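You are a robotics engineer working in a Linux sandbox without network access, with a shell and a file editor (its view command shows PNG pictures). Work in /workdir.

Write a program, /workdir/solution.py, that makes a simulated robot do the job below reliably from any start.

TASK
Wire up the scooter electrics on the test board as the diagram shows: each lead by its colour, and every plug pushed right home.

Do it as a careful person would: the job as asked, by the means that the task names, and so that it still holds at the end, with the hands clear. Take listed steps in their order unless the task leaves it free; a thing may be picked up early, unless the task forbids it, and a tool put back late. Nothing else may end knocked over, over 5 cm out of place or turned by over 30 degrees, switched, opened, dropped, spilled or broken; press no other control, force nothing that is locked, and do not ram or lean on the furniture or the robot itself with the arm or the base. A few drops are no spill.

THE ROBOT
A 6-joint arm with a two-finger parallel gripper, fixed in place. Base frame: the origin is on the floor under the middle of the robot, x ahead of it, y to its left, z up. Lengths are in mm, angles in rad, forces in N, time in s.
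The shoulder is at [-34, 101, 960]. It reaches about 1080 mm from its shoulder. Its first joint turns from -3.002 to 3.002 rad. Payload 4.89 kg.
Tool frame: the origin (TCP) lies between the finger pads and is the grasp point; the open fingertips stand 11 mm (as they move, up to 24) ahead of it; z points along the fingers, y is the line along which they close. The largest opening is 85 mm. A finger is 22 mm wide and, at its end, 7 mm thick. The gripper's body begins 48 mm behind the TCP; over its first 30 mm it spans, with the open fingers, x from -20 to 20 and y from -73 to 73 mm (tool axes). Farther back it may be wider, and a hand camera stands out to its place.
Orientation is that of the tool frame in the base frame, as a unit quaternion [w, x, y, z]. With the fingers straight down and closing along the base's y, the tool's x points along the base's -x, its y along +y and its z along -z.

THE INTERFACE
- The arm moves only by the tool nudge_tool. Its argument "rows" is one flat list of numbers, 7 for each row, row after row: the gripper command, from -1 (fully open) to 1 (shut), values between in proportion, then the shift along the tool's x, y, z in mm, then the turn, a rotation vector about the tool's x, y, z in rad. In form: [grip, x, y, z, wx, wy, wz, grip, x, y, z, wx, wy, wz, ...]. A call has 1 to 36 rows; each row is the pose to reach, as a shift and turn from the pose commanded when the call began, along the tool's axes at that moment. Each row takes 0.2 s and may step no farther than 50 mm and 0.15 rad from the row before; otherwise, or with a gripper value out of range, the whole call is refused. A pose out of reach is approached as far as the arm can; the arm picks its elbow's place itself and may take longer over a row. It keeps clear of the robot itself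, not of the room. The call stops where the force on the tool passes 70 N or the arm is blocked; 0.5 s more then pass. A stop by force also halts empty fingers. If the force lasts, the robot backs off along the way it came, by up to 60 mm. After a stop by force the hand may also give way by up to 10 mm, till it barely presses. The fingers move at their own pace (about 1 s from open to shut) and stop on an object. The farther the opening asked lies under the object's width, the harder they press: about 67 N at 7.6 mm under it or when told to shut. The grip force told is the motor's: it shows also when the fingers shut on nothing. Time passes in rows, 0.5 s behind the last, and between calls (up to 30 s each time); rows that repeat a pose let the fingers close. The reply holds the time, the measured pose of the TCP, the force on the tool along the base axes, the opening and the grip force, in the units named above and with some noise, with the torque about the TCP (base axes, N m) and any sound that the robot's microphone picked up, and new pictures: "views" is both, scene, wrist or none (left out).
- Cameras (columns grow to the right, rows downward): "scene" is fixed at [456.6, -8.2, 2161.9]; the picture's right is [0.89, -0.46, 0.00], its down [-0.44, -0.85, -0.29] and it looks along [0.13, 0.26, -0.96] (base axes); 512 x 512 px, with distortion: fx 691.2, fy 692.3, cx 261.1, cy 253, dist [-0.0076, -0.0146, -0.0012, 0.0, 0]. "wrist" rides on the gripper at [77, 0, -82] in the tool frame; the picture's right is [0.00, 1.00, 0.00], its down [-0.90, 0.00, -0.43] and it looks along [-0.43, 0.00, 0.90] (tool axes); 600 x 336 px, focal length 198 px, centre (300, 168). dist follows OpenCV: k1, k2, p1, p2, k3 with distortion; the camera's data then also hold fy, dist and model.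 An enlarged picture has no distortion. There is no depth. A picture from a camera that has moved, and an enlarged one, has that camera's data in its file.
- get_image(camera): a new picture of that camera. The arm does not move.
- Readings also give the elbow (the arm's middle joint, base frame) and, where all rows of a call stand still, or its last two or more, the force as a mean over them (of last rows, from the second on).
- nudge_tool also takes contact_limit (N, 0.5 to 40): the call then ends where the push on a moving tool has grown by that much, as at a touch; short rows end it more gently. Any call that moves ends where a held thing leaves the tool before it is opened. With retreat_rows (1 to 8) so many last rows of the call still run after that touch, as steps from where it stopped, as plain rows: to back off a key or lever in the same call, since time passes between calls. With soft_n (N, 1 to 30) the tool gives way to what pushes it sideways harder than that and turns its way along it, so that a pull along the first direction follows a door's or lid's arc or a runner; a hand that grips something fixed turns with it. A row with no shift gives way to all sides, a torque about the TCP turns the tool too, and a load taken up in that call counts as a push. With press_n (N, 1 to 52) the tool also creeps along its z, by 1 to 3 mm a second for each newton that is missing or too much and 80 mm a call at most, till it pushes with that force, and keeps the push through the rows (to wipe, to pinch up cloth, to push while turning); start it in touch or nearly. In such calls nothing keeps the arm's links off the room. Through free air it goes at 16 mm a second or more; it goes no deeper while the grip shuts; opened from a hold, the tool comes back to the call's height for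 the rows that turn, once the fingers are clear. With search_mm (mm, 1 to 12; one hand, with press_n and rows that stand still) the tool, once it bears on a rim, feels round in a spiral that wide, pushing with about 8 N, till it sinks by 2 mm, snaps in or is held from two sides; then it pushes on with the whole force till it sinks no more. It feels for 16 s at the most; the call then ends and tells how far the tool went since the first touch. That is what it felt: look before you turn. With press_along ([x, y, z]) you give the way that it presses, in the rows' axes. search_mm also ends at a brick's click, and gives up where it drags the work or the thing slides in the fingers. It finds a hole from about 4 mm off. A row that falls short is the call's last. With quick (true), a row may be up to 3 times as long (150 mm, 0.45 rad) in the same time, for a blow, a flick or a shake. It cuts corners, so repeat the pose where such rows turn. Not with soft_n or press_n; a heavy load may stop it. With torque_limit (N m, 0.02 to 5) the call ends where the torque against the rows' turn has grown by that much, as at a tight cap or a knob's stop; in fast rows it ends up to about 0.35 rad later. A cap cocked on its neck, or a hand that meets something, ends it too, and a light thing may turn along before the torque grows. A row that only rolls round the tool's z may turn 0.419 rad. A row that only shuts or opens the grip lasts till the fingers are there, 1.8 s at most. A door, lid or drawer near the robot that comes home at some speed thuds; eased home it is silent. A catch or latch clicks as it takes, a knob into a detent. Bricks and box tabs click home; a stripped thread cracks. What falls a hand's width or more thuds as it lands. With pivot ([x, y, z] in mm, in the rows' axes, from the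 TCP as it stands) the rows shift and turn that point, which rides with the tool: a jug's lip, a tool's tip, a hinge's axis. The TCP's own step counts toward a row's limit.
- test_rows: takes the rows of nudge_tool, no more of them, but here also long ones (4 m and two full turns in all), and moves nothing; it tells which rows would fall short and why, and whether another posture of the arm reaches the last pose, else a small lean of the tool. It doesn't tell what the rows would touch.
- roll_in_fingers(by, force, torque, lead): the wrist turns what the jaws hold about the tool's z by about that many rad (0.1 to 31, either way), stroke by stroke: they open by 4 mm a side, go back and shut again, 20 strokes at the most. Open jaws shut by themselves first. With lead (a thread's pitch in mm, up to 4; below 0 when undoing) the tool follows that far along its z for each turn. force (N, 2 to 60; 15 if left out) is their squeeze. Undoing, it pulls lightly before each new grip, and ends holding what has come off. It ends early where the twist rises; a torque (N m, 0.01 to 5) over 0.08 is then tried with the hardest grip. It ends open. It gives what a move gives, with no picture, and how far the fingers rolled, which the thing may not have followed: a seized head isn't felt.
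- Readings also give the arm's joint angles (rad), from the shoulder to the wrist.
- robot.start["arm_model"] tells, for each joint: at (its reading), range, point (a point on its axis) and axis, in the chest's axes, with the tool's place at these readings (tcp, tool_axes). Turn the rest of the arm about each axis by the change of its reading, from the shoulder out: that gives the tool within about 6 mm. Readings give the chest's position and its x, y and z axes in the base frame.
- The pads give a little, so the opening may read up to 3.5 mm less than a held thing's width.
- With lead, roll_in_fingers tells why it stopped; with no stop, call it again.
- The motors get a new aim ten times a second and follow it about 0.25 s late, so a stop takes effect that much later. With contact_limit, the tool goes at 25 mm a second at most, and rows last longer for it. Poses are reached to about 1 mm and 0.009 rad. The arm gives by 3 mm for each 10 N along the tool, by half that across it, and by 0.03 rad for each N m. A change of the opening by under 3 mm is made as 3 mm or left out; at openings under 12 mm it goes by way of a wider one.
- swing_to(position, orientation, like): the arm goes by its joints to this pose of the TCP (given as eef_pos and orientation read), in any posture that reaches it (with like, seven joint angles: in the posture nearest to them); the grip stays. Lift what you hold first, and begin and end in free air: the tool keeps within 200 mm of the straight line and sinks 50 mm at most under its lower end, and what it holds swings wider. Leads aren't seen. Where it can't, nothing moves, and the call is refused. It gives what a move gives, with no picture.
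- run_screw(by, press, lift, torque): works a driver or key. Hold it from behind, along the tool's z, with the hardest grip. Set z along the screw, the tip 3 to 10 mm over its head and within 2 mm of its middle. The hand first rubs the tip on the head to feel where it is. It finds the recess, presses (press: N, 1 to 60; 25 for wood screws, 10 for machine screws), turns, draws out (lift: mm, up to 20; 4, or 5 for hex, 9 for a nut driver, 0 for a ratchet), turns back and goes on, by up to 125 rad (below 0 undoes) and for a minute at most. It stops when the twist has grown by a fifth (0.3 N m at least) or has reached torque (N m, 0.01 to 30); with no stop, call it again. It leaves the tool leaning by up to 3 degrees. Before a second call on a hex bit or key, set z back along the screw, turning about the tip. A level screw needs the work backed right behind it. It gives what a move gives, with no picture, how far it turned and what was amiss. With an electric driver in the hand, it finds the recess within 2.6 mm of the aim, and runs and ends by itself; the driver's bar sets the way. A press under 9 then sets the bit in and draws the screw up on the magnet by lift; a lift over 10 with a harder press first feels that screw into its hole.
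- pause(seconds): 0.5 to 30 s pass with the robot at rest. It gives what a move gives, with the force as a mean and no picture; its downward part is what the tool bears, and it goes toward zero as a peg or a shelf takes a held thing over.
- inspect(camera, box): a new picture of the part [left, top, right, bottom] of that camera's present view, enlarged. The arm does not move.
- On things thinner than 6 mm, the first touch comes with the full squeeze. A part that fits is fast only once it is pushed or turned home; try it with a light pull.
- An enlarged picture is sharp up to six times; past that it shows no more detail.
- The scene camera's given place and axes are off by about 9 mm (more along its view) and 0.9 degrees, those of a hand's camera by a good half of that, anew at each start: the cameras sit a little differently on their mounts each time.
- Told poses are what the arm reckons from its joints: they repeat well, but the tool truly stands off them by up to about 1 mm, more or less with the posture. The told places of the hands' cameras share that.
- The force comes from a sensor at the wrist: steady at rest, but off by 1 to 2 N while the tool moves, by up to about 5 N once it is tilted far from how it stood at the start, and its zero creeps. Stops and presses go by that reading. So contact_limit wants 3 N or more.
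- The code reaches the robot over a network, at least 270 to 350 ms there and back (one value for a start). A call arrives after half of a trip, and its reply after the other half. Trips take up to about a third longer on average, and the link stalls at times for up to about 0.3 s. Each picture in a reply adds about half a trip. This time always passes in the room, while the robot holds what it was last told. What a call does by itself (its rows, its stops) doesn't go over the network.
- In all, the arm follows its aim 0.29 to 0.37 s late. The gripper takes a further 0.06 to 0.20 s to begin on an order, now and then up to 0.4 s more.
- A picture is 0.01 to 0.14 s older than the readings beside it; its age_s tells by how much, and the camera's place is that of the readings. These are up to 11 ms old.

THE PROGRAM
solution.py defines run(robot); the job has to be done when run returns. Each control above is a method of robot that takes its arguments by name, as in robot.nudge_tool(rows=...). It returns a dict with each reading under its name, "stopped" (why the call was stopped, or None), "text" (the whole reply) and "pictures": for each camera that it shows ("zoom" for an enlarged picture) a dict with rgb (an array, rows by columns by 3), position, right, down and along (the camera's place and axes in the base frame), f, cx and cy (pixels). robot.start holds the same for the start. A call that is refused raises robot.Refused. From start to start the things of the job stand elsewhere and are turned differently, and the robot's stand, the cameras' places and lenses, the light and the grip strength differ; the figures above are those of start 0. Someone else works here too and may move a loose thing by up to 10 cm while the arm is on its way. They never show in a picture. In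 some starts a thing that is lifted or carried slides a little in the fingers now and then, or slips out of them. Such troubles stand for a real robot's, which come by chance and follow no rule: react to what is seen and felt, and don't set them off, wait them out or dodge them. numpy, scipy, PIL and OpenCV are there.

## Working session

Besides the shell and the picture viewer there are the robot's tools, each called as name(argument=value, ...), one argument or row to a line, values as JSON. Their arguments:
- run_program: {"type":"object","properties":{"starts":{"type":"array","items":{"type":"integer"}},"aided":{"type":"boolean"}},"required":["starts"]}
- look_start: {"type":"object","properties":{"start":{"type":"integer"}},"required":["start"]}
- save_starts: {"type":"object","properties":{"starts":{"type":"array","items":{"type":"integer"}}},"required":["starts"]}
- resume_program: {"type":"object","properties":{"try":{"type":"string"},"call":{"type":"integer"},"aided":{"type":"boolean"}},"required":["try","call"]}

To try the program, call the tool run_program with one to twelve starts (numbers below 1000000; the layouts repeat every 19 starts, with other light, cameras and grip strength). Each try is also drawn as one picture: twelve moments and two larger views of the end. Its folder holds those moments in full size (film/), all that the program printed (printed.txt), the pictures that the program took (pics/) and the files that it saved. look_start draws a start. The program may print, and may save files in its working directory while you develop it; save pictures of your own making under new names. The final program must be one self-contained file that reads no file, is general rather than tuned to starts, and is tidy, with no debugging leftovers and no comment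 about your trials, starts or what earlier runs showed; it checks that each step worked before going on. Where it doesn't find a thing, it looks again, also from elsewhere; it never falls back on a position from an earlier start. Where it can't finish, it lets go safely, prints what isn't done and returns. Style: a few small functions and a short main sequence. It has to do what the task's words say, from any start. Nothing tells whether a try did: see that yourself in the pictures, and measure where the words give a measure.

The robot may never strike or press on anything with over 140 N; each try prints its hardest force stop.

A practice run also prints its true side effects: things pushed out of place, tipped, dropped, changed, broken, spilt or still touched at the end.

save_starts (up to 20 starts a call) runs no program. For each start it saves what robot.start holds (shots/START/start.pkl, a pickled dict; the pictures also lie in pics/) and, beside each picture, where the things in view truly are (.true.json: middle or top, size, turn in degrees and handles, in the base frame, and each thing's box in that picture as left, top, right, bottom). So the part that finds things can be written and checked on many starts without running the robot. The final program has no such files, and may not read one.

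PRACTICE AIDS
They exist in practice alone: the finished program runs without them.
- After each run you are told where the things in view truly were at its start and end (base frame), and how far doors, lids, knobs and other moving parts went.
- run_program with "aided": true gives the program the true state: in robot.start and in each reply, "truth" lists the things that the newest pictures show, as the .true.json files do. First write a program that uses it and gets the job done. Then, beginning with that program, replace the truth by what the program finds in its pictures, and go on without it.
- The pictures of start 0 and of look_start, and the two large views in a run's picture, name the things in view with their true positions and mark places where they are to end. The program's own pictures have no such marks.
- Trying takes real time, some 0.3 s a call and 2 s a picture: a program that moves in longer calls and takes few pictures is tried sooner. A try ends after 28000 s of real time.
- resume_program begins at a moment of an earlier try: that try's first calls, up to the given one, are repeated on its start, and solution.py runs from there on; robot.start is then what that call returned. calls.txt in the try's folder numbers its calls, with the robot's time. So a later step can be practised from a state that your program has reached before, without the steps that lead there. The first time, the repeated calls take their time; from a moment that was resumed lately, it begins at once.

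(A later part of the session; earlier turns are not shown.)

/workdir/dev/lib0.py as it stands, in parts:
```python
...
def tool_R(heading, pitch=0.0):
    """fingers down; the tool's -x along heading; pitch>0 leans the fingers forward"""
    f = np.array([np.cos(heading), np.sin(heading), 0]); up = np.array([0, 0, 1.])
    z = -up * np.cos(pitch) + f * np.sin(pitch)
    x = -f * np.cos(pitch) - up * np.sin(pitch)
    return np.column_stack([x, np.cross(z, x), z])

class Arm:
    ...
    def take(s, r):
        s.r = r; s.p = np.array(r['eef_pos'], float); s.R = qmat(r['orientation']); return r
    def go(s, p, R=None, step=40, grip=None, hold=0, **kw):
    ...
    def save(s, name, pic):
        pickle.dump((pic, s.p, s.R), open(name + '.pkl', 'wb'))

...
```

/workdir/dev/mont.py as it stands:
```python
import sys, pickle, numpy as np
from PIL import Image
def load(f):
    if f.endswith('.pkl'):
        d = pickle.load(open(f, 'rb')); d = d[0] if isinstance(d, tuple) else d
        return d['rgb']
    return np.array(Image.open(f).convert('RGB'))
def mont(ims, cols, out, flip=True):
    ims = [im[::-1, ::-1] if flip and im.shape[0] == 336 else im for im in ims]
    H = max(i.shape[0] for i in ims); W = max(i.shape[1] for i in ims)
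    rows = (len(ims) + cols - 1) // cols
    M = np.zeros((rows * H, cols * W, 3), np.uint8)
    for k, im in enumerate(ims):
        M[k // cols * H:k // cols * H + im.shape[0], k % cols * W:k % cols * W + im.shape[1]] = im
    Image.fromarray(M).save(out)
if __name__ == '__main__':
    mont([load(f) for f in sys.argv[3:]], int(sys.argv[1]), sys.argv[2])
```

View /workdir/tmp/b.png

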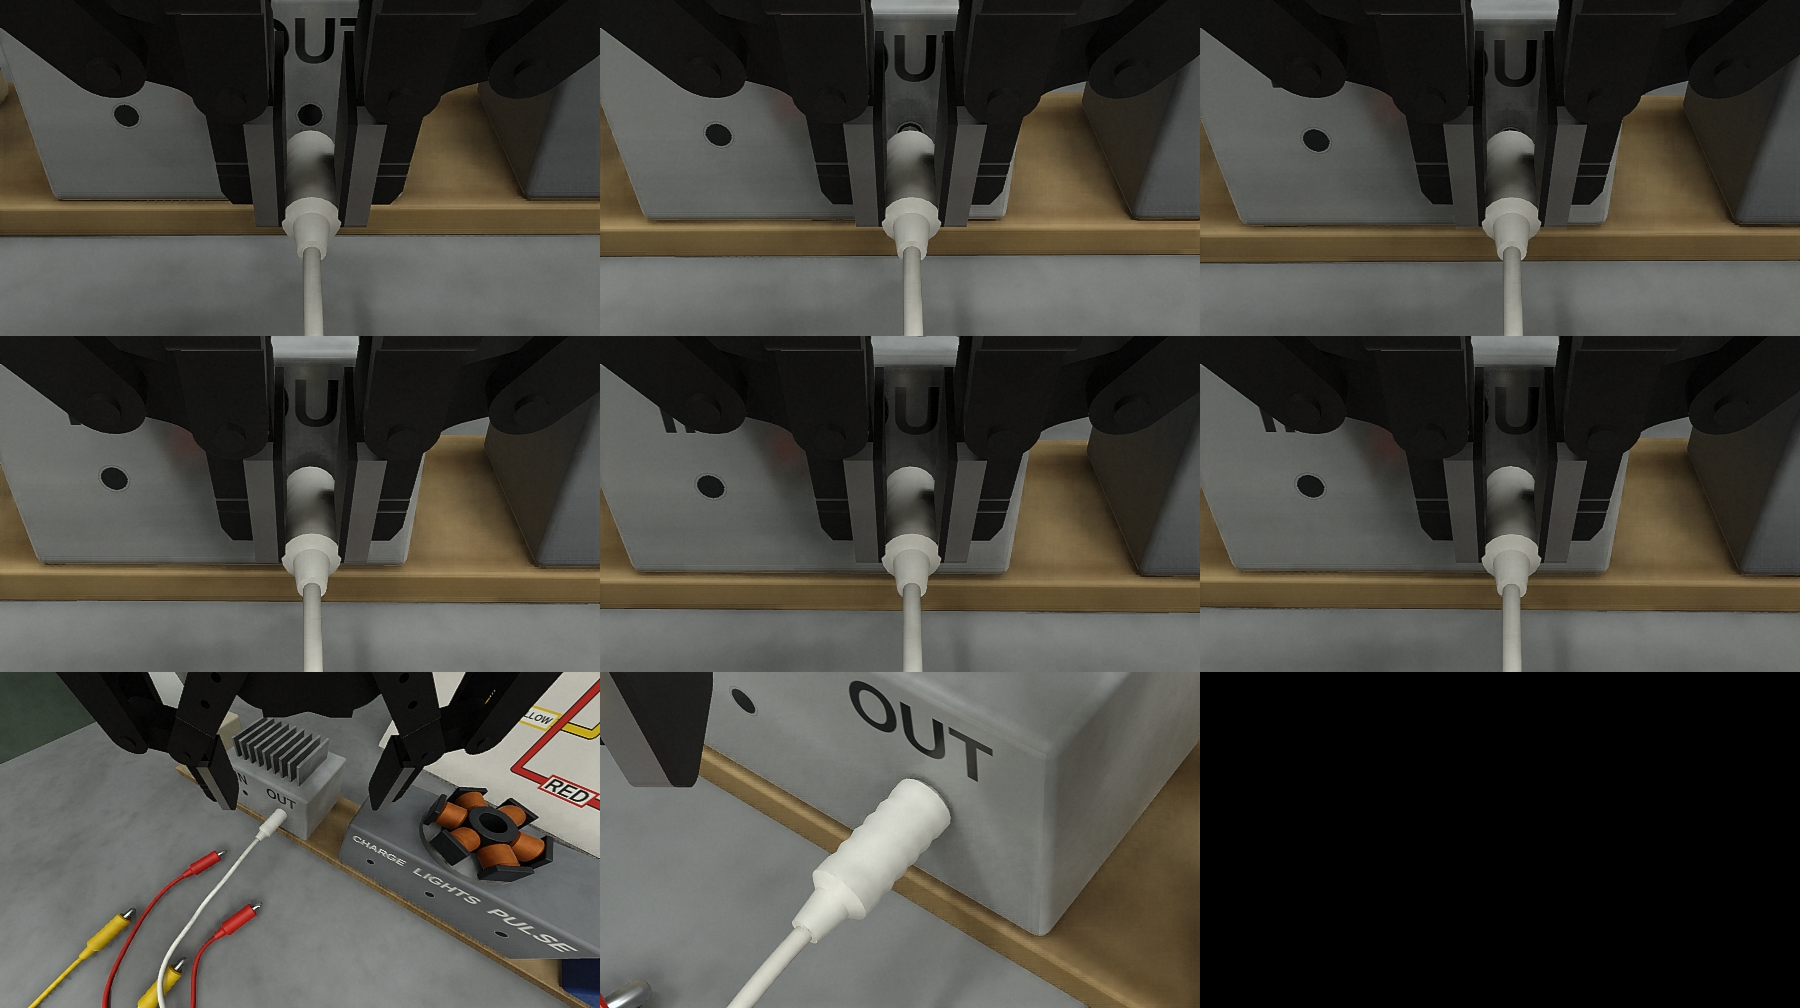

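```bash
cd /workdir; cat > dev/e5.py <<'EOF'
def extra(r): return [l for l in r['text'].split('\n') if not l.startswith(('t:','eef','orient','contact_f','mean f','torque','finger','gripper_f','joint','elbow','chest'))]
def run(robot):
    a = Arm(robot); a.grip = 1
    o = np.array([445.8, 665.7, 781.6]); h = .786; n = np.array([np.cos(h), np.sin(h), 0]); u = np.array([n[1], -n[0], 0]); up = np.array([0, 0, 1.])
    tip = a.R.T @ (np.array([566, 440.5, 782]) + 24 * np.array([np.cos(.349), np.sin(.349), 0]) - a.p)
    s = o + u * 145.5 + up * .3
    B = np.c_[n, u, up]
    def show(tag, r): print(tag, 'tip', ((a.p + a.R @ tip - s) @ B).round(1), 'F', (np.array(r['contact_force']) @ B).round(1), r['finger_gap'], extra(r))
    a.go(s - n * 30 - tool_R(h, .35) @ tip, tool_R(h, .35), step=20)
    for du, dz, dh, dp, search in [(0, 0, 0, 0, 0), (1.5, 0, 0, 0, 0), (-1.5, 0, 0, 0, 0), (0, 1.5, 0, 0, 0), (0, -1.5, 0, 0, 0), (2.5, 0, 0, 0, 0), (0, 2.5, 0, 0, 0), (0, -2.5, 0, 0, 0), (3.5, 0, 0, 0, 0), (0, 0, 0, .15, 0), (0, 0, 0, -.15, 0), (0, 0, .15, 0, 0), (3, 3, 0, 0, 1), (0, -4, 0, 0, 1)]:
        R = tool_R(h + dh, .35 + dp)
        at = lambda d: s + n * d + u * du + up * dz - R @ tip
        a.go(at(-5), R, hold=1); r = a.go(at(-5), R, hold=1)
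        print('---', du, dz, dh, dp, search); show('pre', r)
        if search:
            r = a.go(at(2), R, step=2, contact_limit=4); show('touch', r)
            r = a.take(robot.nudge_tool(rows=[1., 0, 0, 0, 0, 0, 0] * 3, press_n=22, search_mm=6, press_along=[float(v) for v in a.R.T @ n])); show('search', r); print(r['t'], r['stopped'])
        else:
            r = a.go(at(15), R, step=2, contact_limit=20); show('push', r)
        r = a.go(a.p - n * 3, a.R, step=2, hold=1); show('back3', r)
        r = a.go(a.p - n * 16, a.R, step=2, hold=1); show('out', r)
    r = robot.inspect(camera='wrist', box=[200, 150, 400, 262]); a.save('z0', r['pictures']['zoom'])
EOF
cat dev/lib0.py dev/e5.py > solution.py
```

```text
(no output)
```

resume_program(
  try="005_start0",
  call=11,
)

```text
start 0: the program ran to its end; ended at 178 s after 74 calls; force stops 0; side effects: none; picture: runs/007_start0/film.png
truly, at the start (base frame, mm): yellow lead middle [344.0, 398.0, 741.0]; yellow plug middle [383.0, 488.0, 746.0], turned -44.0 degrees; yellow plug middle [434.0, 438.0, 746.0], turned -44.0 degrees; red lead middle [425.0, 446.0, 743.0]; red plug middle [462.0, 541.0, 746.0], turned -62.0 degrees; red plug middle [495.0, 478.0, 746.0], turned -62.0 degrees; white lead middle [492.0, 375.0, 743.0]; white plug middle [566.0, 440.0, 746.0], turned -70.0 degrees; white plug middle [591.0, 373.0, 746.0], turned -70.0 degrees; purple lead middle [630.0, 226.0, 744.0]; purple plug middle [661.0, 320.0, 746.0], turned -40.0 degrees; purple plug middle [717.0, 274.0, 747.0], turned -40.0 degrees; blue lead middle [682.0, 181.0, 743.0]; blue plug middle [754.0, 249.0, 746.0], turned -67.0 degrees; blue plug middle [781.0, 182.0, 746.0], turned -68.0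 degrees; green lead middle [853.0, -8.0, 743.0]
truly, at the end (base frame, mm): yellow lead middle [344.0, 398.0, 741.0]; red lead middle [425.0, 446.0, 743.0]; red plug middle [462.0, 541.0, 747.0], turned -62.0 degrees; red plug middle [496.0, 478.0, 747.0], turned -62.0 degrees; white lead middle [487.0, 442.0, 748.0]; white plug middle [535.0, 550.0, 771.0], turned -44.0 degrees; white plug middle [591.0, 379.0, 747.0], turned -100.0 degrees; purple lead middle [630.0, 226.0, 744.0]; purple plug middle [661.0, 320.0, 746.0], turned -40.0 degrees; purple plug middle [717.0, 274.0, 747.0], turned -40.0 degrees; blue lead middle [682.0, 181.0, 743.0]; blue plug middle [754.0, 249.0, 746.0], turned -67.0 degrees; blue plug middle [781.0, 182.0, 746.0], turned -68.0 degrees; green lead middle [853.0, -8.0, 743.0]; green plug middle [834.0, 89.0, 746.0], turned -10.0 degrees; green plug middle [905.0, 76.0, 746.0], turned -10.0 degrees
ged by as much as was asked; the commanded pose now lies on the row's line, as far along as the tool got"]
back3 tip [-1.6  3.1 -0.1] F [-0.1  1.1 -0.1] 12.9 []
out tip [-17.4   2.8   0.3] F [ 0.4  0.9 -0.1] 12.9 []
--- 0 0 0 0.15 0
pre tip [-5.4  0.5  0. ] F [0.5 1.1 0.2] 12.9 []
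push tip [ 3.7 -0.1 -1.2] F [-0.8  1.  -0.3] 12.9 ["stopped in row 10: the force on the tool changed by as much as was asked; the commanded pose now lies on the row's line, as far along as the tool got"]
back3 tip [ 1.4 -0.2 -0.4] F [ 0.8  1.9 -1.2] 12.9 []
out tip [-14.7  -0.1   0.6] F [0.4 0.9 0.2] 12.9 []
--- 0 0 0 -0.15 0
pre tip [-4.9  0.   0.1] F [-0.3  0.6 -0.5] 12.9 []
push tip [10.  -0.1 -0.8] F [-15.8   1.4   2.1] 12.9 ['heard: snap']
back3 tip [10.  -0.1 -0.8] F [-7.2  0.7  0.9] 12.9 []
out tip [-3.8  0.1 -0.4] F [-0.   0.3 -0.5] 12.9 ['heard: pop']
--- 0 0 0.15 0 0
pre tip [-4.6 -0.9 -0. ] F [ 0.2  0.6 -0.4] 12.9 []
push tip [ 4.4 -0.3  0.1] F [-1.8  0.6 -0.5] 12.9 ["stopped in row 10: the force on the tool changed by as much as was asked; the commanded pose now lies on the row's line, as far along as the tool got"]
back3 tip [ 4.4 -0.3  0.2] F [ 6.6 -0.6 -1. ] 12.9 []
out tip [-13.8   0.1  -0.2] F [ 0.8  1.  -0.4] 12.3 []
--- 3 3 0 0 1
pre tip [-4.6  3.5  2.8] F [-0.4  1.1  0. ] 12.3 []
touch tip [0.8 2.2 3.5] F [-1.1  0.8 -0.7] 12.3 ["stopped in row 4: the force on the tool changed by as much as was asked; the commanded pose now lies on the row's line, as far along as the tool got"]
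search tip [10.5  0.  -1.1] F [-0.7  1.4 -1.1] 12.3 ['the tool went since the first touch: [7.8, 10.9, 0.4]', 'heard: snap', 'stopped in row 3: it sank and bears again, or is held from two sides; the commanded pose is now the measured one']
159.5 stopped in row 3: it sank and bears again, or is held from two sides; the commanded pose is now the measured one
back3 tip [10.4 -0.1 -1. ] F [ 5.1  1.4 -2.3] 12.3 []
out tip [-7.9 -0.1 -1.2] F [-0.2  0.6 -0.3] 12.3 ['heard: pop']
--- 0 -4 0 0 1
pre tip [-4.5  0.6 -4.5] F [ 0.1  1.1 -0.2] 12.3 []
touch tip [ 1.  -0.4 -3.9] F [-2.3  1.6 -0.1] 12.3 []
search tip [ 3.7 -1.7 -2. ] F [-0.3  1.4  0.1] 0.0 ['the tool went since the first touch: [0.9, 2.7, 1.7]', 'stopped in row 3: the held thing left the tool; the commanded pose is now the measured one']
172.3 stopped in row 3: the held thing left the tool; the commanded pose is now the measured one
back3 tip [ 0.5 -1.7 -2. ] F [-0.1  0.9 -0.1] 0.0 []
out tip [-15.6  -1.5  -1.3] F [0.4 0.8 0. ] 0.0 []
```

```bash
cd /workdir; D=$(ls -d runs/* | tail -1); echo $D; cut -c1-330 $D/printed.txt | sed 's/the force on the tool changed by as much as was asked; the commanded pose now lies on the row.s line, as far along as the tool got/LIMIT/'
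```

```text
runs/007_start0
--- 0 0 0 0 0
pre tip [-4.7 -0.1 -0.4] F [-0.2  0.5 -0.2] 12.9 []
push tip [10.4 -0.  -0.3] F [-12.3   0.4   2.7] 12.9 ['heard: snap']
back3 tip [10.5  0.  -0.2] F [-6.8  0.3  1.5] 12.9 []
out tip [-3.3  0.3  0.1] F [ 0.9  0.2 -0.3] 12.9 ['heard: pop']
--- 1.5 0 0 0 0
pre tip [-5.8  2.3 -0.3] F [1.1 0.4 0.3] 12.9 []
push tip [10.3  0.2 -0. ] F [-12.9  -0.6   3.3] 12.9 ['heard: snap']
back3 tip [10.2  0.2  0. ] F [-7.7 -2.1  1.8] 12.9 []
out tip [-3.1  1.3  0.2] F [ 0.4  0.8 -0.1] 12.9 ['heard: pop']
--- -1.5 0 0 0 0
pre tip [-4.9 -1.9 -0.1] F [0.2 0.6 0.7] 12.9 []
push tip [10.  -0.4 -0.1] F [-11.4   2.8   2.2] 12.9 ['heard: snap']
back3 tip [ 9.9 -0.4 -0.1] F [-6.9  3.1  1.1] 12.9 []
out tip [-4.9 -1.4 -0.3] F [0.4 0.8 0.2] 12.9 ['heard: pop']
--- 0 1.5 0 0 0
pre tip [-5.8 -0.6  1.9] F [-0.   0.1  0. ] 12.9 []
push tip [10.   0.2  1.1] F [-16.2   1.6   3. ] 12.9 ['heard: snap']
back3 tip [10.   0.2  1.2] F [-6.9  1.3  1.4] 12.9 []
out tip [-3.9 -0.2  1.3] F [0.4 0.9 0.4] 12.9 ['heard: pop']
--- 0 -1.5 0 0 0
pre tip [-4.9  0.2 -1. ] F [ 0.2  0.8 -0.1] 12.9 []
push tip [ 1.2  0.2 -1.7] F [0.1 0.8 0.3] 12.9 ["stopped in row 8: LIMIT"]
back3 tip [-1.3  0.9 -1.8] F [0.4 0.3 0.5] 12.9 []
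out tip [-17.3   0.2  -1.8] F [ 0.6  0.6 -0.6] 12.9 []
--- 2.5 0 0 0 0
pre tip [-5.   2.4 -0. ] F [-0.4  0.8 -0.1] 12.9 []
push tip [9.9 0.7 0.5] F [-15.3  -2.6   5.7] 12.9 ['heard: snap']
back3 tip [9.9 0.6 0.6] F [-5.6 -2.6  3.8] 12.9 []
out tip [-4.4  2.4  0.1] F [ 0.3  0.7 -0.2] 12.9 ['heard: pop']
--- 0 2.5 0 0 0
pre tip [-4.3 -0.8  3. ] F [-0.   1.1 -0.1] 12.9 []
push tip [10.1 -0.   2. ] F [-14.    0.7   2. ] 12.9 ['heard: snap']
back3 tip [10.2  0.   2.1] F [-4.5 -0.1  0.3] 12.9 []
out tip [-4.5  0.6  2.4] F [0.5 0.4 0.2] 12.9 ['heard: pop']
--- 0 -2.5 0 0 0
pre tip [-4.7 -0.2 -3. ] F [0.1 0.6 0.1] 12.9 []
push tip [ 0.6  0.1 -3. ] F [-1.1  0.9  0.3] 12.9 ["stopped in row 8: LIMIT"]
back3 tip [-1.4  1.1 -2.5] F [0.3 1.  0. ] 12.9 []
out tip [-17.9   0.8  -2.3] F [-0.1  1.3  0.4] 12.9 []
--- 3.5 0 0 0 0
pre tip [-5.   4.3  0.5] F [-0.3  0.6 -0.2] 12.9 []
push tip [ 0.6  3.5 -0.1] F [-0.6  0.5  0. ] 12.9 ["stopped in row 9: LIMIT"]
back3 tip [-1.6  3.1 -0.1] F [-0.1  1.1 -0.1] 12.9 []
out tip [-17.4   2.8   0.3] F [ 0.4  0.9 -0.1] 12.9 []
--- 0 0 0 0.15 0
pre tip [-5.4  0.5  0. ] F [0.5 1.1 0.2] 12.9 []
push tip [ 3.7 -0.1 -1.2] F [-0.8  1.  -0.3] 12.9 ["stopped in row 10: LIMIT"]
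back3 tip [ 1.4 -0.2 -0.4] F [ 0.8  1.9 -1.2] 12.9 []
out tip [-14.7  -0.1   0.6] F [0.4 0.9 0.2] 12.9 []
--- 0 0 0 -0.15 0
pre tip [-4.9  0.   0.1] F [-0.3  0.6 -0.5] 12.9 []
push tip [10.  -0.1 -0.8] F [-15.8   1.4   2.1] 12.9 ['heard: snap']
back3 tip [10.  -0.1 -0.8] F [-7.2  0.7  0.9] 12.9 []
out tip [-3.8  0.1 -0.4] F [-0.   0.3 -0.5] 12.9 ['heard: pop']
--- 0 0 0.15 0 0
pre tip [-4.6 -0.9 -0. ] F [ 0.2  0.6 -0.4] 12.9 []
push tip [ 4.4 -0.3  0.1] F [-1.8  0.6 -0.5] 12.9 ["stopped in row 10: LIMIT"]
back3 tip [ 4.4 -0.3  0.2] F [ 6.6 -0.6 -1. ] 12.9 []
out tip [-13.8   0.1  -0.2] F [ 0.8  1.  -0.4] 12.3 []
--- 3 3 0 0 1
pre tip [-4.6  3.5  2.8] F [-0.4  1.1  0. ] 12.3 []
touch tip [0.8 2.2 3.5] F [-1.1  0.8 -0.7] 12.3 ["stopped in row 4: LIMIT"]
search tip [10.5  0.  -1.1] F [-0.7  1.4 -1.1] 12.3 ['the tool went since the first touch: [7.8, 10.9, 0.4]', 'heard: snap', 'stopped in row 3: it sank and bears again, or is held from two sides; the commanded pose is now the measured one']
159.5 stopped in row 3: it sank and bears again, or is held from two sides; the commanded pose is now the measured one
back3 tip [10.4 -0.1 -1. ] F [ 5.1  1.4 -2.3] 12.3 []
out tip [-7.9 -0.1 -1.2] F [-0.2  0.6 -0.3] 12.3 ['heard: pop']
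--- 0 -4 0 0 1
pre tip [-4.5  0.6 -4.5] F [ 0.1  1.1 -0.2] 12.3 []
touch tip [ 1.  -0.4 -3.9] F [-2.3  1.6 -0.1] 12.3 []
search tip [ 3.7 -1.7 -2. ] F [-0.3  1.4  0.1] 0.0 ['the tool went since the first touch: [0.9, 2.7, 1.7]', 'stopped in row 3: the held thing left the tool; the commanded pose is now the measured one']
172.3 stopped in row 3: the held thing left the tool; the commanded pose is now the measured one
back3 tip [ 0.5 -1.7 -2. ] F [-0.1  0.9 -0.1] 0.0 []
out tip [-15.6  -1.5  -1.3] F [0.4 0.8 0. ] 0.0 []
```

```bash
cd /workdir; python3 dev/mont.py 3 tmp/a.png $(for i in 1 2 3 4 5 6 7 8 9 10 11 13 14 16 17; do echo shots/$i/pics/000_wrist.png; done)
```

```text
(no output)
```

View /workdir/tmp/a.png

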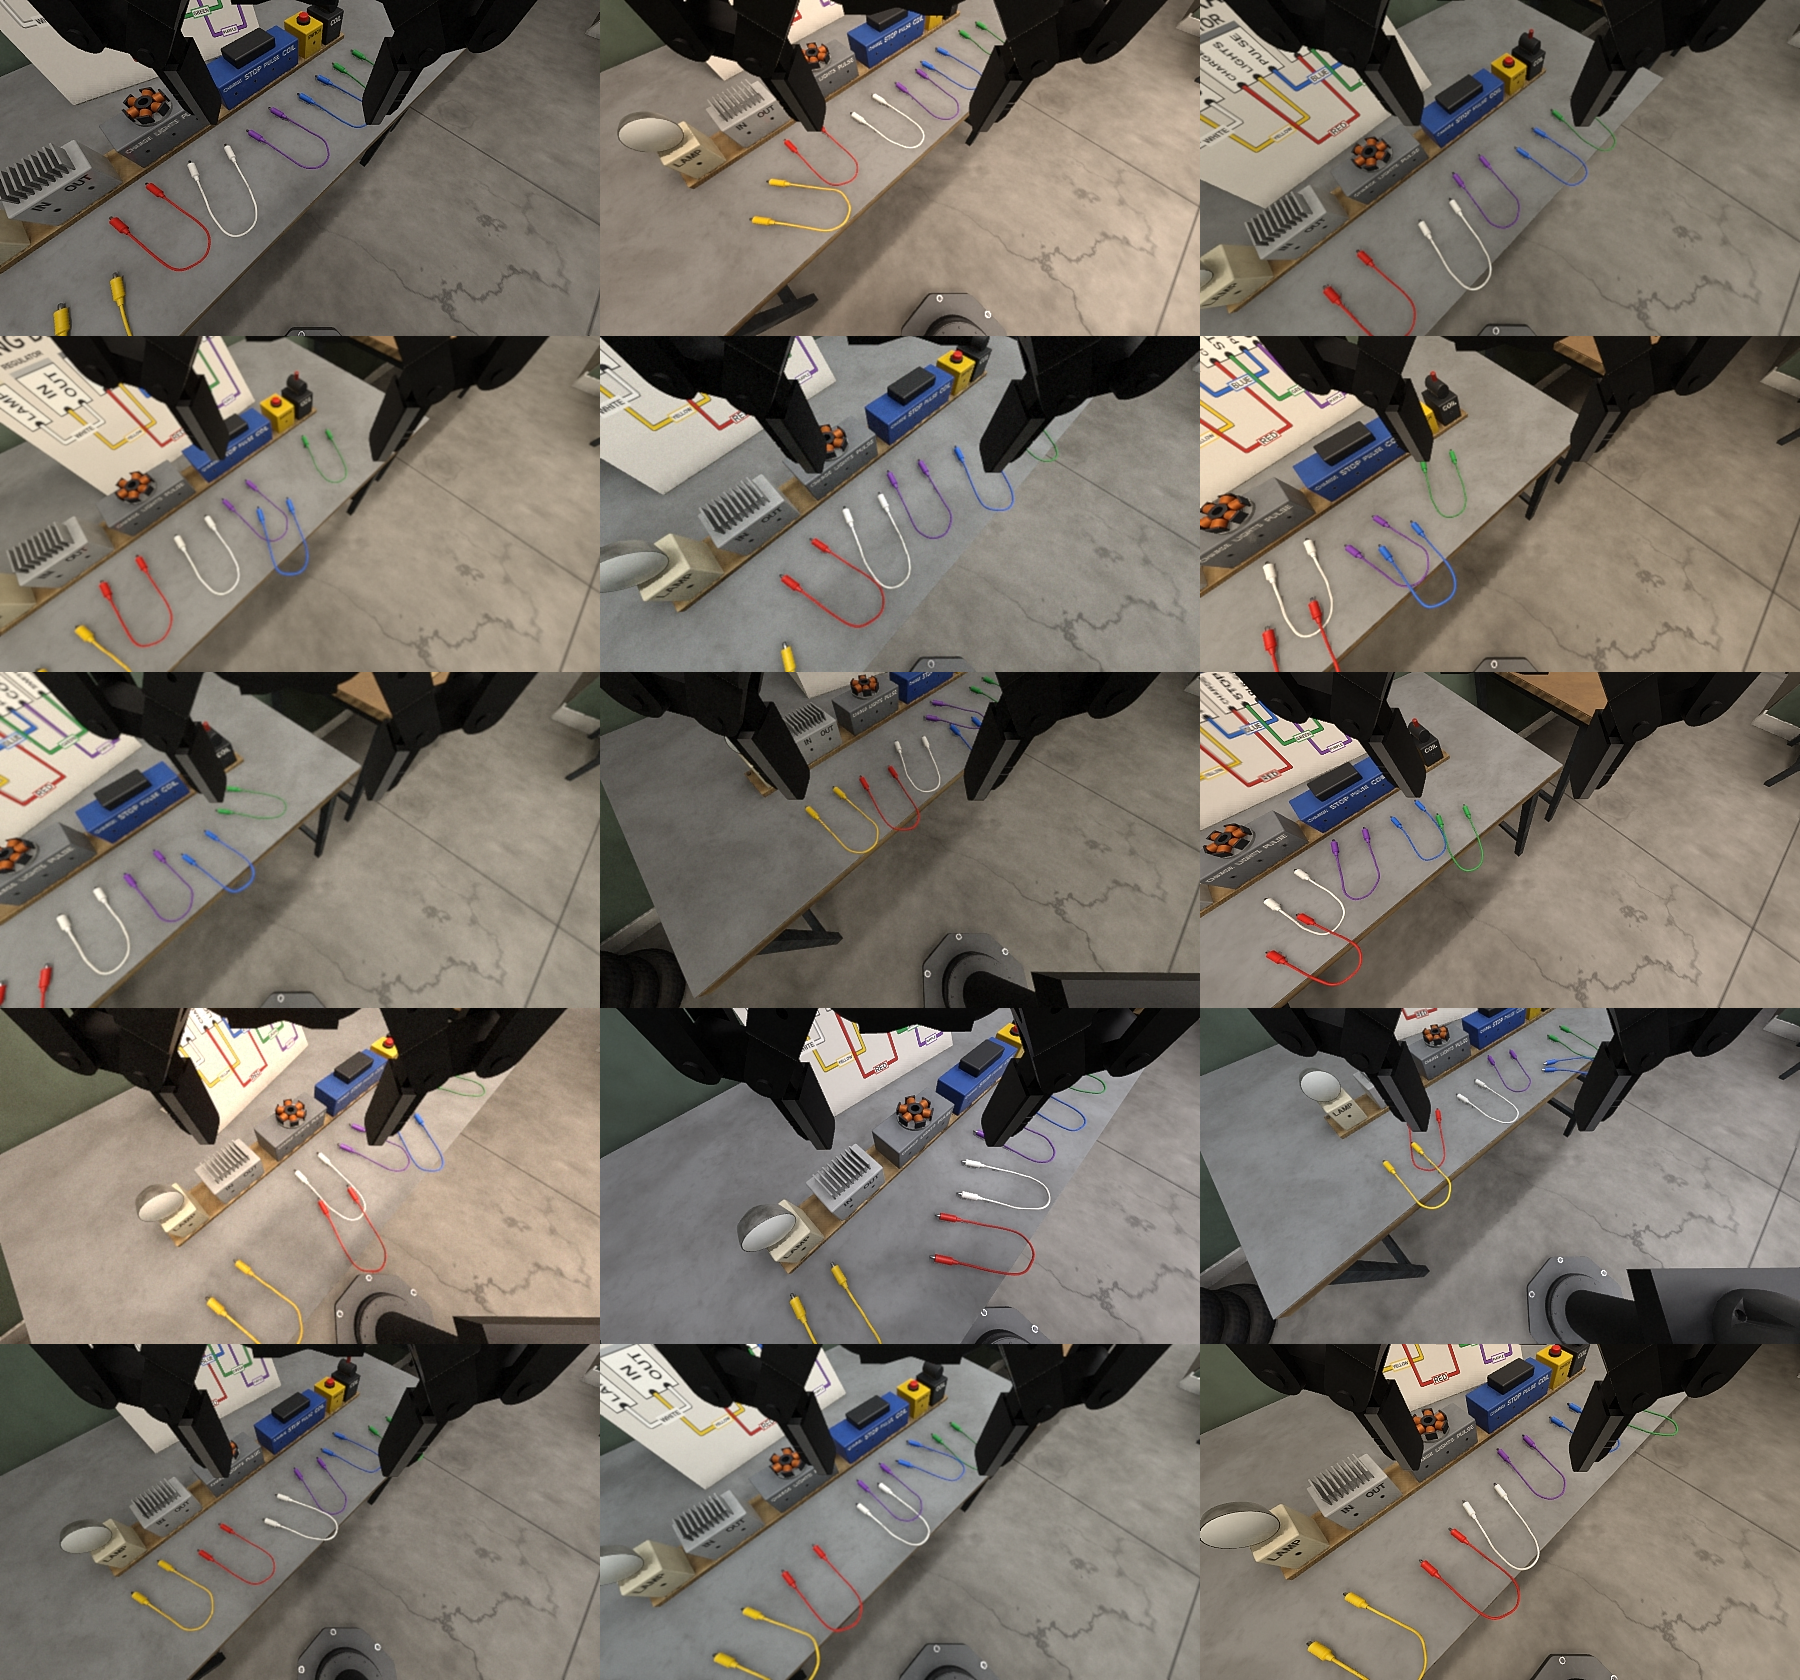

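save_starts(
  starts=[19,20,21,22,23,24,25,26,27,28,29,30,31,32,33,34,35,36,37,38],
)

```text
shots/19: start.pkl, pics/000_scene.true.json, pics/000_wrist.true.json
shots/20: start.pkl, pics/000_scene.true.json, pics/000_wrist.true.json
shots/21: start.pkl, pics/000_scene.true.json, pics/000_wrist.true.json
shots/22: start.pkl, pics/000_scene.true.json, pics/000_wrist.true.json
shots/23: start.pkl, pics/000_scene.true.json, pics/000_wrist.true.json
shots/24: start.pkl, pics/000_scene.true.json, pics/000_wrist.true.json
shots/25: start.pkl, pics/000_scene.true.json, pics/000_wrist.true.json
shots/26: start.pkl, pics/000_scene.true.json, pics/000_wrist.true.json
shots/27: start.pkl, pics/000_scene.true.json, pics/000_wrist.true.json
shots/28: start.pkl, pics/000_scene.true.json, pics/000_wrist.true.json
shots/29: start.pkl, pics/000_scene.true.json, pics/000_wrist.true.json
shots/30: start.pkl, pics/000_scene.true.json, pics/000_wrist.true.json
shots/31: start.pkl, pics/000_scene.true.json, pics/000_wrist.true.json
shots/32: start.pkl, pics/000_scene.true.json, pics/000_wrist.true.json
shots/33: start.pkl, pics/000_scene.true.json, pics/000_wrist.true.json
shots/34: start.pkl, pics/000_scene.true.json, pics/000_wrist.true.json
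shots/35: start.pkl, pics/000_scene.true.json, pics/000_wrist.true.json
shots/36: start.pkl, pics/000_scene.true.json, pics/000_wrist.true.json
shots/37: start.pkl, pics/000_scene.true.json, pics/000_wrist.true.json
shots/38: start.pkl, pics/000_scene.true.json, pics/000_wrist.true.json
```

```bash
cd /workdir; cat > dev/t3.py <<'EOF'
exec(open('dev/lib0.py').read())
import json,collections
np.set_printoptions(precision=2,suppress=True,linewidth=170)
D=collections.defaultdict(list);G=[]
for i in range(39):
    p=pickle.load(open(f'shots/{i}/start.pkl','rb'))['pictures']['wrist']
    T=json.load(open(f'shots/{i}/pics/000_wrist.true.json'))['things']
    for t in T:
        if 'plug' not in t['name'] or 'box' not in t: continue
        l,tp,r,b=t['box']
        if (r-l)*(b-tp)<200 or l<12 or tp<12 or r>588 or b>324: continue
        im=p['rgb'].astype(float)
        grey=np.median(im[tp-12:b+12,l-12:r+12].reshape(-1,3),0)
        c=np.median(im[(tp+b)//2-1:(tp+b)//2+2,(l+r)//2-1:(l+r)//2+2].reshape(-1,3),0)
        if grey.min()<40 or c.max()<50: continue
        hsv=cv2.cvtColor((c/grey).astype(np.float32)[None,None],cv2.COLOR_RGB2HSV)[0,0]
        D[t['name']].append(np.r_[c/grey,hsv]);G.append(grey)
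for k,v in D.items():
    v=np.array(v); v[:,3]=np.where(v[:,3]>330,v[:,3]-360,v[:,3]); print(k,len(v)); print(np.percentile(v,[0,5,50,95,100],axis=0))
print(np.percentile(G,[0,5,50,95,100],axis=0))
for i in range(19,39):
    a=pickle.load(open(f'shots/{i}/start.pkl','rb'));b=pickle.load(open(f'shots/{i%19}/start.pkl','rb'))
    f=lambda j:[t['centre'] for t in json.load(open(f'shots/{j}/pics/000_scene.true.json'))['things'] if t['name']=='red plug'][:1]
    print(i,a['eef_pos'],b['eef_pos'],f(i),f(i%19),a['pictures']['scene']['position'],b['pictures']['scene']['position'],a['pictures']['wrist']['f'])
EOF
python3 dev/t3.py
```

```text
yellow plug 40
[[ 1.36  1.31  0.19 47.28  0.61  1.37]
 [ 1.41  1.37  0.2  47.92  0.62  1.42]
 [ 1.7   1.47  0.33 49.43  0.81  1.7 ]
 [ 1.88  1.59  0.55 61.07  0.88  1.88]
 [ 1.96  1.66  0.57 63.96  0.89  1.96]]
red plug 48
[[1.2  0.29 0.22 1.85 0.64 1.2 ]
 [1.35 0.33 0.26 2.05 0.65 1.35]
 [1.5  0.42 0.35 3.42 0.76 1.5 ]
 [1.6  0.56 0.52 4.18 0.83 1.6 ]
 [1.84 0.71 0.67 4.75 0.85 1.84]]
white plug 48
[[  1.26   1.39   1.47 -21.85   0.     1.5 ]
 [  1.5    1.47   1.51  34.3    0.01   1.52]
 [  1.74   1.76   1.75 102.58   0.04   1.78]
 [  1.9    1.89   1.84 214.25   0.1    1.9 ]
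 [  1.93   1.93   1.86 316.78   0.16   1.93]]
purple plug 31
[[  0.77   0.4    1.02 272.21   0.5    1.02]
 [  0.92   0.5    1.2  273.03   0.5    1.2 ]
 [  0.99   0.58   1.3  275.31   0.55   1.3 ]
 [  1.04   0.65   1.35 276.15   0.6    1.35]
 [  1.07   0.66   1.38 276.84   0.62   1.38]]
blue plug 16
[[  0.31   0.6    1.2  215.59   0.6    1.2 ]
 [  0.36   0.71   1.34 216.25   0.63   1.34]
 [  0.43   0.83   1.5  217.96   0.71   1.5 ]
 [  0.56   0.91   1.62 220.84   0.75   1.62]
 [  0.6    0.91   1.62 222.71   0.75   1.62]]
[[ 96.   95.   93. ]
 [113.  110.1 105. ]
 [142.  135.  128. ]
 [178.6 164.  161.9]
 [204.  183.  173. ]]
19 [192.9, 610.9, 1031.2] [297.8, 406.6, 1023.9] [[462.0, 541.0, 746.0]] [[462.0, 541.0, 746.0]] [ 340.5  302.1 1828.2] [ 456.6   -8.2 2161.9] 198.3
20 [634.0, 97.5, 1073.0] [557.2, 61.1, 998.5] [[533.0, 352.0, 746.0]] [[533.0, 352.0, 746.0]] [ 226.1  291.6 2157.4] [ 380.1  232.1 1844.4] 198.3
21 [533.1, 89.2, 1066.1] [431.6, 237.6, 1022.5] [[577.0, 463.0, 746.0]] [[577.0, 463.0, 746.0]] [ 459.   -23.8 2131.9] [ 643.8  162.2 1835.9] 198.3
22 [449.4, -73.8, 1042.6] [572.7, 32.2, 1075.7] [[439.0, 326.0, 746.0]] [[439.0, 326.0, 746.0]] [ 521.9 -157.4 1810. ] [ 586.6  -65.2 1838.5] 198.3
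23 [408.1, 263.3, 1027.5] [630.4, 87.7, 1083.9] [[564.0, 465.0, 746.0]] [[564.0, 465.0, 746.0]] [ 715.6  -81.4 1801.6] [ 666.4  -23.6 1821.3] 198.3
24 [373.9, 406.5, 997.2] [533.1, 184.2, 1018.0] [[488.0, 364.0, 746.0]] [[488.0, 363.0, 746.0]] [ 687.2 -167.3 1773. ] [ 826.5 -285.8 2094.8] 198.3
25 [473.4, -24.9, 1006.4] [559.5, 26.2, 1048.9] [[416.0, 403.0, 746.0]] [[416.0, 403.0, 746.0]] [ 196.7  331.3 1772.4] [ 643.   115.5 1816. ] 198.3
26 [571.1, -13.2, 1011.8] [550.0, -46.1, 1079.0] [[379.0, 474.0, 746.0]] [[379.0, 474.0, 746.0]] [ 548.1   62.7 1794.3] [ 338.4  261.7 1804.5] 198.3
27 [414.3, -153.6, 1008.0] [281.7, 335.7, 1020.3] [[521.0, 411.0, 746.0]] [[521.0, 411.0, 746.0]] [ 518.8  261.7 1882.3] [ 291.2  363.8 2153.6] 198.3
28 [436.8, 368.6, 996.9] [631.3, -6.3, 1096.3] [[510.0, 410.0, 746.0]] [[510.0, 410.0, 746.0]] [ 530.1  198.2 1821. ] [ 523.3  340.3 1836.1] 198.3
29 [427.1, 394.7, 1053.6] [299.6, 399.9, 1068.6] [[352.0, 346.0, 746.0]] [[352.0, 346.0, 746.0]] [ 602.1  -39.1 1772. ] [ 599.5  -38.3 1772.6] 198.3
30 [561.3, 96.9, 1040.4] [447.7, 403.2, 1023.7] [[395.0, 340.0, 746.0]] [[395.0, 340.0, 746.0]] [ 272.5  343.3 1780.1] [ 580.1  -66.4 1791.6] 198.3
31 [521.7, 219.0, 1054.1] [525.9, -30.0, 1028.5] [[482.0, 495.0, 746.0]] [[482.0, 495.0, 746.0]] [ 478.6  138.7 1851. ] [ 433.2   80.  1834.3] 198.3
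32 [260.2, 461.3, 1049.2] [240.3, 359.8, 1054.3] [[499.0, 583.0, 746.0]] [[499.0, 583.0, 746.0]] [ 354.3  398.2 1822.6] [ 561.8 -125.6 2119.8] 198.3
33 [607.3, -205.6, 1030.8] [393.1, 197.9, 1097.9] [[422.0, 413.0, 746.0]] [[422.0, 413.0, 746.0]] [ 598.6   18.2 1834.3] [ 341.4  248.6 1821.4] 198.3
34 [563.1, 29.2, 1067.3] [510.5, -82.7, 1040.8] [[384.0, 377.0, 746.0]] [[384.0, 377.0, 746.0]] [ 545.7   75.2 1827.1] [ 579.3   -5.6 1810.1] 198.3
35 [362.0, 305.0, 1002.3] [455.3, 219.9, 1061.3] [[427.0, 437.0, 746.0]] [[427.0, 437.0, 746.0]] [ 714.8   52.3 1805.2] [ 436.8  166.3 1820.6] 198.3
36 [332.3, 529.2, 1103.6] [486.4, 322.0, 1007.8] [[468.0, 438.0, 746.0]] [[468.0, 438.0, 746.0]] [ 591.7  126.3 1848.5] [ 328.5  465.3 1792.8] 198.3
37 [399.6, 236.9, 1092.0] [534.8, 168.8, 1103.6] [[512.0, 491.0, 746.0]] [[512.0, 491.0, 746.0]] [ 767.6   10.2 1791.6] [ 676.3   92.7 1820.3] 198.3
38 [312.8, 357.6, 1068.4] [297.8, 406.6, 1023.9] [[462.0, 541.0, 746.0]] [[462.0, 541.0, 746.0]] [ 424.9  232.9 1841.8] [ 456.6   -8.2 2161.9] 198.3
```

```bash
cd /workdir; cat > dev/e6.py <<'EOF'
def run(robot):
    a = Arm(robot); a.grip = .69
    o = np.array([445.8, 665.7, 782]); h = .786; n = np.array([np.cos(h), np.sin(h), 0]); u = np.array([n[1], -n[0], 0]); up = np.array([0, 0, 1.])
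    B = np.c_[n, u, up]; g = np.array([0, 0, 18.5])
    a.go(o - n * 60 + up * 60, tool_R(h, .2))
    for s in (0, 95, 290, 660, 735):
        for pitch in (0, .1, .2):
            R = tool_R(h, pitch)
            a.go(o + u * s - n * 45 - R @ g, R, hold=1)
            r = a.go(o + u * s - n * 5 - R @ g, R, step=3, contact_limit=4)
            print(s, pitch, ((a.p + a.R @ g - o) @ B).round(1), r['stopped'] and r['stopped'][:60], r['finger_gap'], r['torque'])
            a.go(o + u * s - n * 45 - R @ g, R)
    for s in (30, 400, 700):
      for grip in (.4, .69):
        for pitch in (0, .2):
            R = tool_R(h, pitch); p = o + u * s - n * 35; p[2] = 775
            a.go(p + up * 30, R, grip=grip, hold=3); a.go(p, R)
            r = a.go(p - up * 16, R, step=1, contact_limit=3)
            print('table', s, pitch, r['finger_gap'], a.p[2], r['contact_force'], r['stopped'] and r['stopped'][:60])
            a.go(p + up * 30, R)
    r = a.go(o - n * 70 - u * 30 + up * 60, tool_R(h - 1.2, 0.5), grip=-1, views='both')
    for rows in ([-1, 0, 0, 10, 0, 0, 0], [-1, -300, 600, 0, 0, 0, 0], [-1, -1000, 0, 0, 0, 0, 0]):
        r = robot.test_rows(rows=rows); print({k: v for k, v in r.items()})
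EOF
cat dev/lib0.py dev/e6.py > solution.py
```

```text
(no output)
```

run_program(
  starts=[0],
)

```text
start 0: the program ran to its end; ended at 208 s after 98 calls; force stops 1, the hardest at 70 N; side effects: none; picture: runs/009_start0/film.png
truly, at the start (base frame, mm): yellow lead middle [344.0, 398.0, 741.0]; yellow plug middle [383.0, 488.0, 746.0], turned -44.0 degrees; yellow plug middle [434.0, 438.0, 746.0], turned -44.0 degrees; red lead middle [425.0, 446.0, 743.0]; red plug middle [462.0, 541.0, 746.0], turned -62.0 degrees; red plug middle [495.0, 478.0, 746.0], turned -62.0 degrees; white lead middle [492.0, 375.0, 743.0]; white plug middle [566.0, 440.0, 746.0], turned -70.0 degrees; white plug middle [591.0, 373.0, 746.0], turned -70.0 degrees; purple lead middle [630.0, 226.0, 744.0]; purple plug middle [661.0, 320.0, 746.0], turned -40.0 degrees; purple plug middle [717.0, 274.0, 747.0], turned -40.0 degrees; blue lead middle [682.0, 181.0, 743.0]; blue plug middle [754.0, 249.0, 746.0], turned -67.0 degrees; blue plug middle [781.0, 182.0, 746.0], turned -68.0 degrees; green lead middle [853.0, -8.0, 743.0]
truly, at the end (base frame, mm): yellow lead middle [344.0, 398.0, 741.0]; yellow plug middle [383.0, 488.0, 746.0], turned -44.0 degrees; yellow plug middle [434.0, 438.0, 746.0], turned -44.0 degrees; red lead middle [425.0, 446.0, 743.0]; red plug middle [462.0, 541.0, 746.0], turned -62.0 degrees; red plug middle [495.0, 478.0, 746.0], turned -62.0 degrees; white lead middle [492.0, 375.0, 743.0]; white plug middle [566.0, 440.0, 746.0], turned -70.0 degrees; white plug middle [591.0, 373.0, 746.0], turned -70.0 degrees; purple lead middle [630.0, 226.0, 744.0]; purple plug middle [661.0, 320.0, 746.0], turned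 -40.0 degrees; purple plug middle [717.0, 274.0, 747.0], turned -40.0 degrees; blue lead middle [682.0, 181.0, 743.0]; blue plug middle [754.0, 249.0, 746.0], turned -67.0 degrees; blue plug middle [781.0, 182.0, 746.0], turned -68.0 degrees; green lead middle [853.0, -8.0, 743.0]
topped in row 14: the force on the tool changed by as much  13.2 [0.05, -0.05, 0.0]
735 0 [-1.070e+01  7.351e+02  6.000e-01] stopped in row 14: the force on the tool changed by as much  13.2 [0.09, -0.09, -0.01]
735 0.1 [-11.2 735.1  -0. ] stopped in row 14: the force on the tool changed by as much  13.2 [0.05, -0.09, -0.03]
735 0.2 [-1.160e+01  7.346e+02 -3.000e-01] stopped in row 14: the force on the tool changed by as much  13.2 [0.11, 0.11, 0.0]
table 30 0 25.2 789.3 [-2.2, -5.9, -0.7] stopped in row 3: the force on the tool changed by as much a
table 30 0.2 25.2 765.3 [0.9, -0.3, 0.7] stopped in row 12: the force on the tool changed by as much 
table 30 0 13.2 792.5 [-0.4, -0.7, 0.0] stopped in row 3: the force on the tool changed by as much a
table 30 0.2 13.2 765.7 [0.6, -0.2, 0.5] stopped in row 12: the force on the tool changed by as much 
table 400 0 25.2 763.5 [0.5, -0.9, -0.1] stopped in row 15: the force on the tool changed by as much 
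table 400 0.2 25.2 765.3 [0.8, -1.1, 0.7] stopped in row 13: the force on the tool changed by as much 
table 400 0 13.2 763.9 [0.0, -0.6, -0.2] stopped in row 14: the force on the tool changed by as much 
table 400 0.2 13.2 765.6 [0.6, -0.4, 0.0] stopped in row 12: the force on the tool changed by as much 
table 700 0 25.2 763.6 [0.1, -0.5, 0.4] stopped in row 15: the force on the tool changed by as much 
table 700 0.2 25.2 765.2 [0.1, -0.6, 0.9] stopped in row 14: the force on the tool changed by as much 
table 700 0 13.2 763.7 [-0.1, 0.0, -0.4] stopped in row 15: the force on the tool changed by as much 
table 700 0.2 13.2 765.4 [0.5, -1.2, 0.5] stopped in row 14: the force on the tool changed by as much 
{'stopped': None, 'text': 'every row is in reach', 'every row is in reach': '', 'pictures': {}}
{'stopped': None, 'text': 'would fall short: row 1 (row 1: joint 3 at its end (1 is at the shoulder); short by 444.0 mm and 0.0 rad; no clear posture reaches the last pose from here)', 'would fall short': 'row 1 (row 1: joint 3 at its end (1 is at the shoulder); short by 444.0 mm and 0.0 rad; no clear posture reaches the last pose from here)', 'pictures': {}}
{'stopped': None, 'text': 'would fall short: row 1 (row 1: joint 3 at its end (1 is at the shoulder); short by 391.0 mm and 0.0 rad; no clear posture reaches the last pose from here)', 'would fall short': 'row 1 (row 1: joint 3 at its end (1 is at the shoulder); short by 391.0 mm and 0.0 rad; no clear posture reaches the last pose from here)', 'pictures': {}}
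```

```bash
cd /workdir; D=$(ls -d runs/* | tail -1); echo $D; cut -c1-700 $D/printed.txt
```

```text
runs/009_start0
0 0 [-10.5  -0.8   0. ] stopped in row 14: the force on the tool changed by as much  13.2 [0.02, -0.06, 0.0]
0 0.1 [-10.9   0.4  -0.3] stopped in row 14: the force on the tool changed by as much  13.2 [0.08, -0.02, -0.02]
0 0.2 [-11.4   0.6  -0.2] stopped in row 14: the force on the tool changed by as much  13.2 [0.05, 0.0, -0.01]
95 0 [-10.6  94.4  -0.4] stopped in row 14: the force on the tool changed by as much  13.2 [0.0, -0.06, -0.03]
95 0.1 [-11.   94.7   0.3] stopped in row 14: the force on the tool changed by as much  13.2 [0.04, -0.08, -0.01]
95 0.2 [-11.3  95.1  -0.2] stopped in row 14: the force on the tool changed by as much  13.2 [0.02, -0.08, -0.03]
290 0 [-1.250e+01  2.897e+02  1.000e-01] stopped in row 14: the force on the tool changed by as much  13.2 [0.07, -0.03, -0.02]
290 0.1 [-1.13e+01  2.90e+02  1.00e-01] stopped in row 14: the force on the tool changed by as much  13.2 [0.07, 0.0, -0.02]
290 0.2 [-11.5 290.5  -0.3] stopped in row 14: the force on the tool changed by as much  13.2 [0.05, -0.02, -0.01]
660 0 [-1.050e+01  6.602e+02  4.000e-01] stopped in row 14: the force on the tool changed by as much  13.2 [0.06, -0.03, 0.0]
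660 0.1 [-1.100e+01  6.597e+02  6.000e-01] stopped in row 14: the force on the tool changed by as much  13.2 [0.07, 0.0, -0.01]
660 0.2 [-1.160e+01  6.602e+02 -2.000e-01] stopped in row 14: the force on the tool changed by as much  13.2 [0.05, -0.05, 0.0]
735 0 [-1.070e+01  7.351e+02  6.000e-01] stopped in row 14: the force on the tool changed by as much  13.2 [0.09, -0.09, -0.01]
735 0.1 [-11.2 735.1  -0. ] stopped in row 14: the force on the tool changed by as much  13.2 [0.05, -0.09, -0.03]
735 0.2 [-1.160e+01  7.346e+02 -3.000e-01] stopped in row 14: the force on the tool changed by as much  13.2 [0.11, 0.11, 0.0]
table 30 0 25.2 789.3 [-2.2, -5.9, -0.7] stopped in row 3: the force on the tool changed by as much a
table 30 0.2 25.2 765.3 [0.9, -0.3, 0.7] stopped in row 12: the force on the tool changed by as much 
table 30 0 13.2 792.5 [-0.4, -0.7, 0.0] stopped in row 3: the force on the tool changed by as much a
table 30 0.2 13.2 765.7 [0.6, -0.2, 0.5] stopped in row 12: the force on the tool changed by as much 
table 400 0 25.2 763.5 [0.5, -0.9, -0.1] stopped in row 15: the force on the tool changed by as much 
table 400 0.2 25.2 765.3 [0.8, -1.1, 0.7] stopped in row 13: the force on the tool changed by as much 
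table 400 0 13.2 763.9 [0.0, -0.6, -0.2] stopped in row 14: the force on the tool changed by as much 
table 400 0.2 13.2 765.6 [0.6, -0.4, 0.0] stopped in row 12: the force on the tool changed by as much 
table 700 0 25.2 763.6 [0.1, -0.5, 0.4] stopped in row 15: the force on the tool changed by as much 
table 700 0.2 25.2 765.2 [0.1, -0.6, 0.9] stopped in row 14: the force on the tool changed by as much 
table 700 0 13.2 763.7 [-0.1, 0.0, -0.4] stopped in row 15: the force on the tool changed by as much 
table 700 0.2 13.2 765.4 [0.5, -1.2, 0.5] stopped in row 14: the force on the tool changed by as much 
{'stopped': None, 'text': 'every row is in reach', 'every row is in reach': '', 'pictures': {}}
{'stopped': None, 'text': 'would fall short: row 1 (row 1: joint 3 at its end (1 is at the shoulder); short by 444.0 mm and 0.0 rad; no clear posture reaches the last pose from here)', 'would fall short': 'row 1 (row 1: joint 3 at its end (1 is at the shoulder); short by 444.0 mm and 0.0 rad; no clear posture reaches the last pose from here)', 'pictures': {}}
{'stopped': None, 'text': 'would fall short: row 1 (row 1: joint 3 at its end (1 is at the shoulder); short by 391.0 mm and 0.0 rad; no clear posture reaches the last pose from here)', 'would fall short': 'row 1 (row 1: joint 3 at its end (1 is at the shoulder); short by 391.0 mm and 0.0 rad; no clear posture reaches the last pose from here)', 'pictures': {}}
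```

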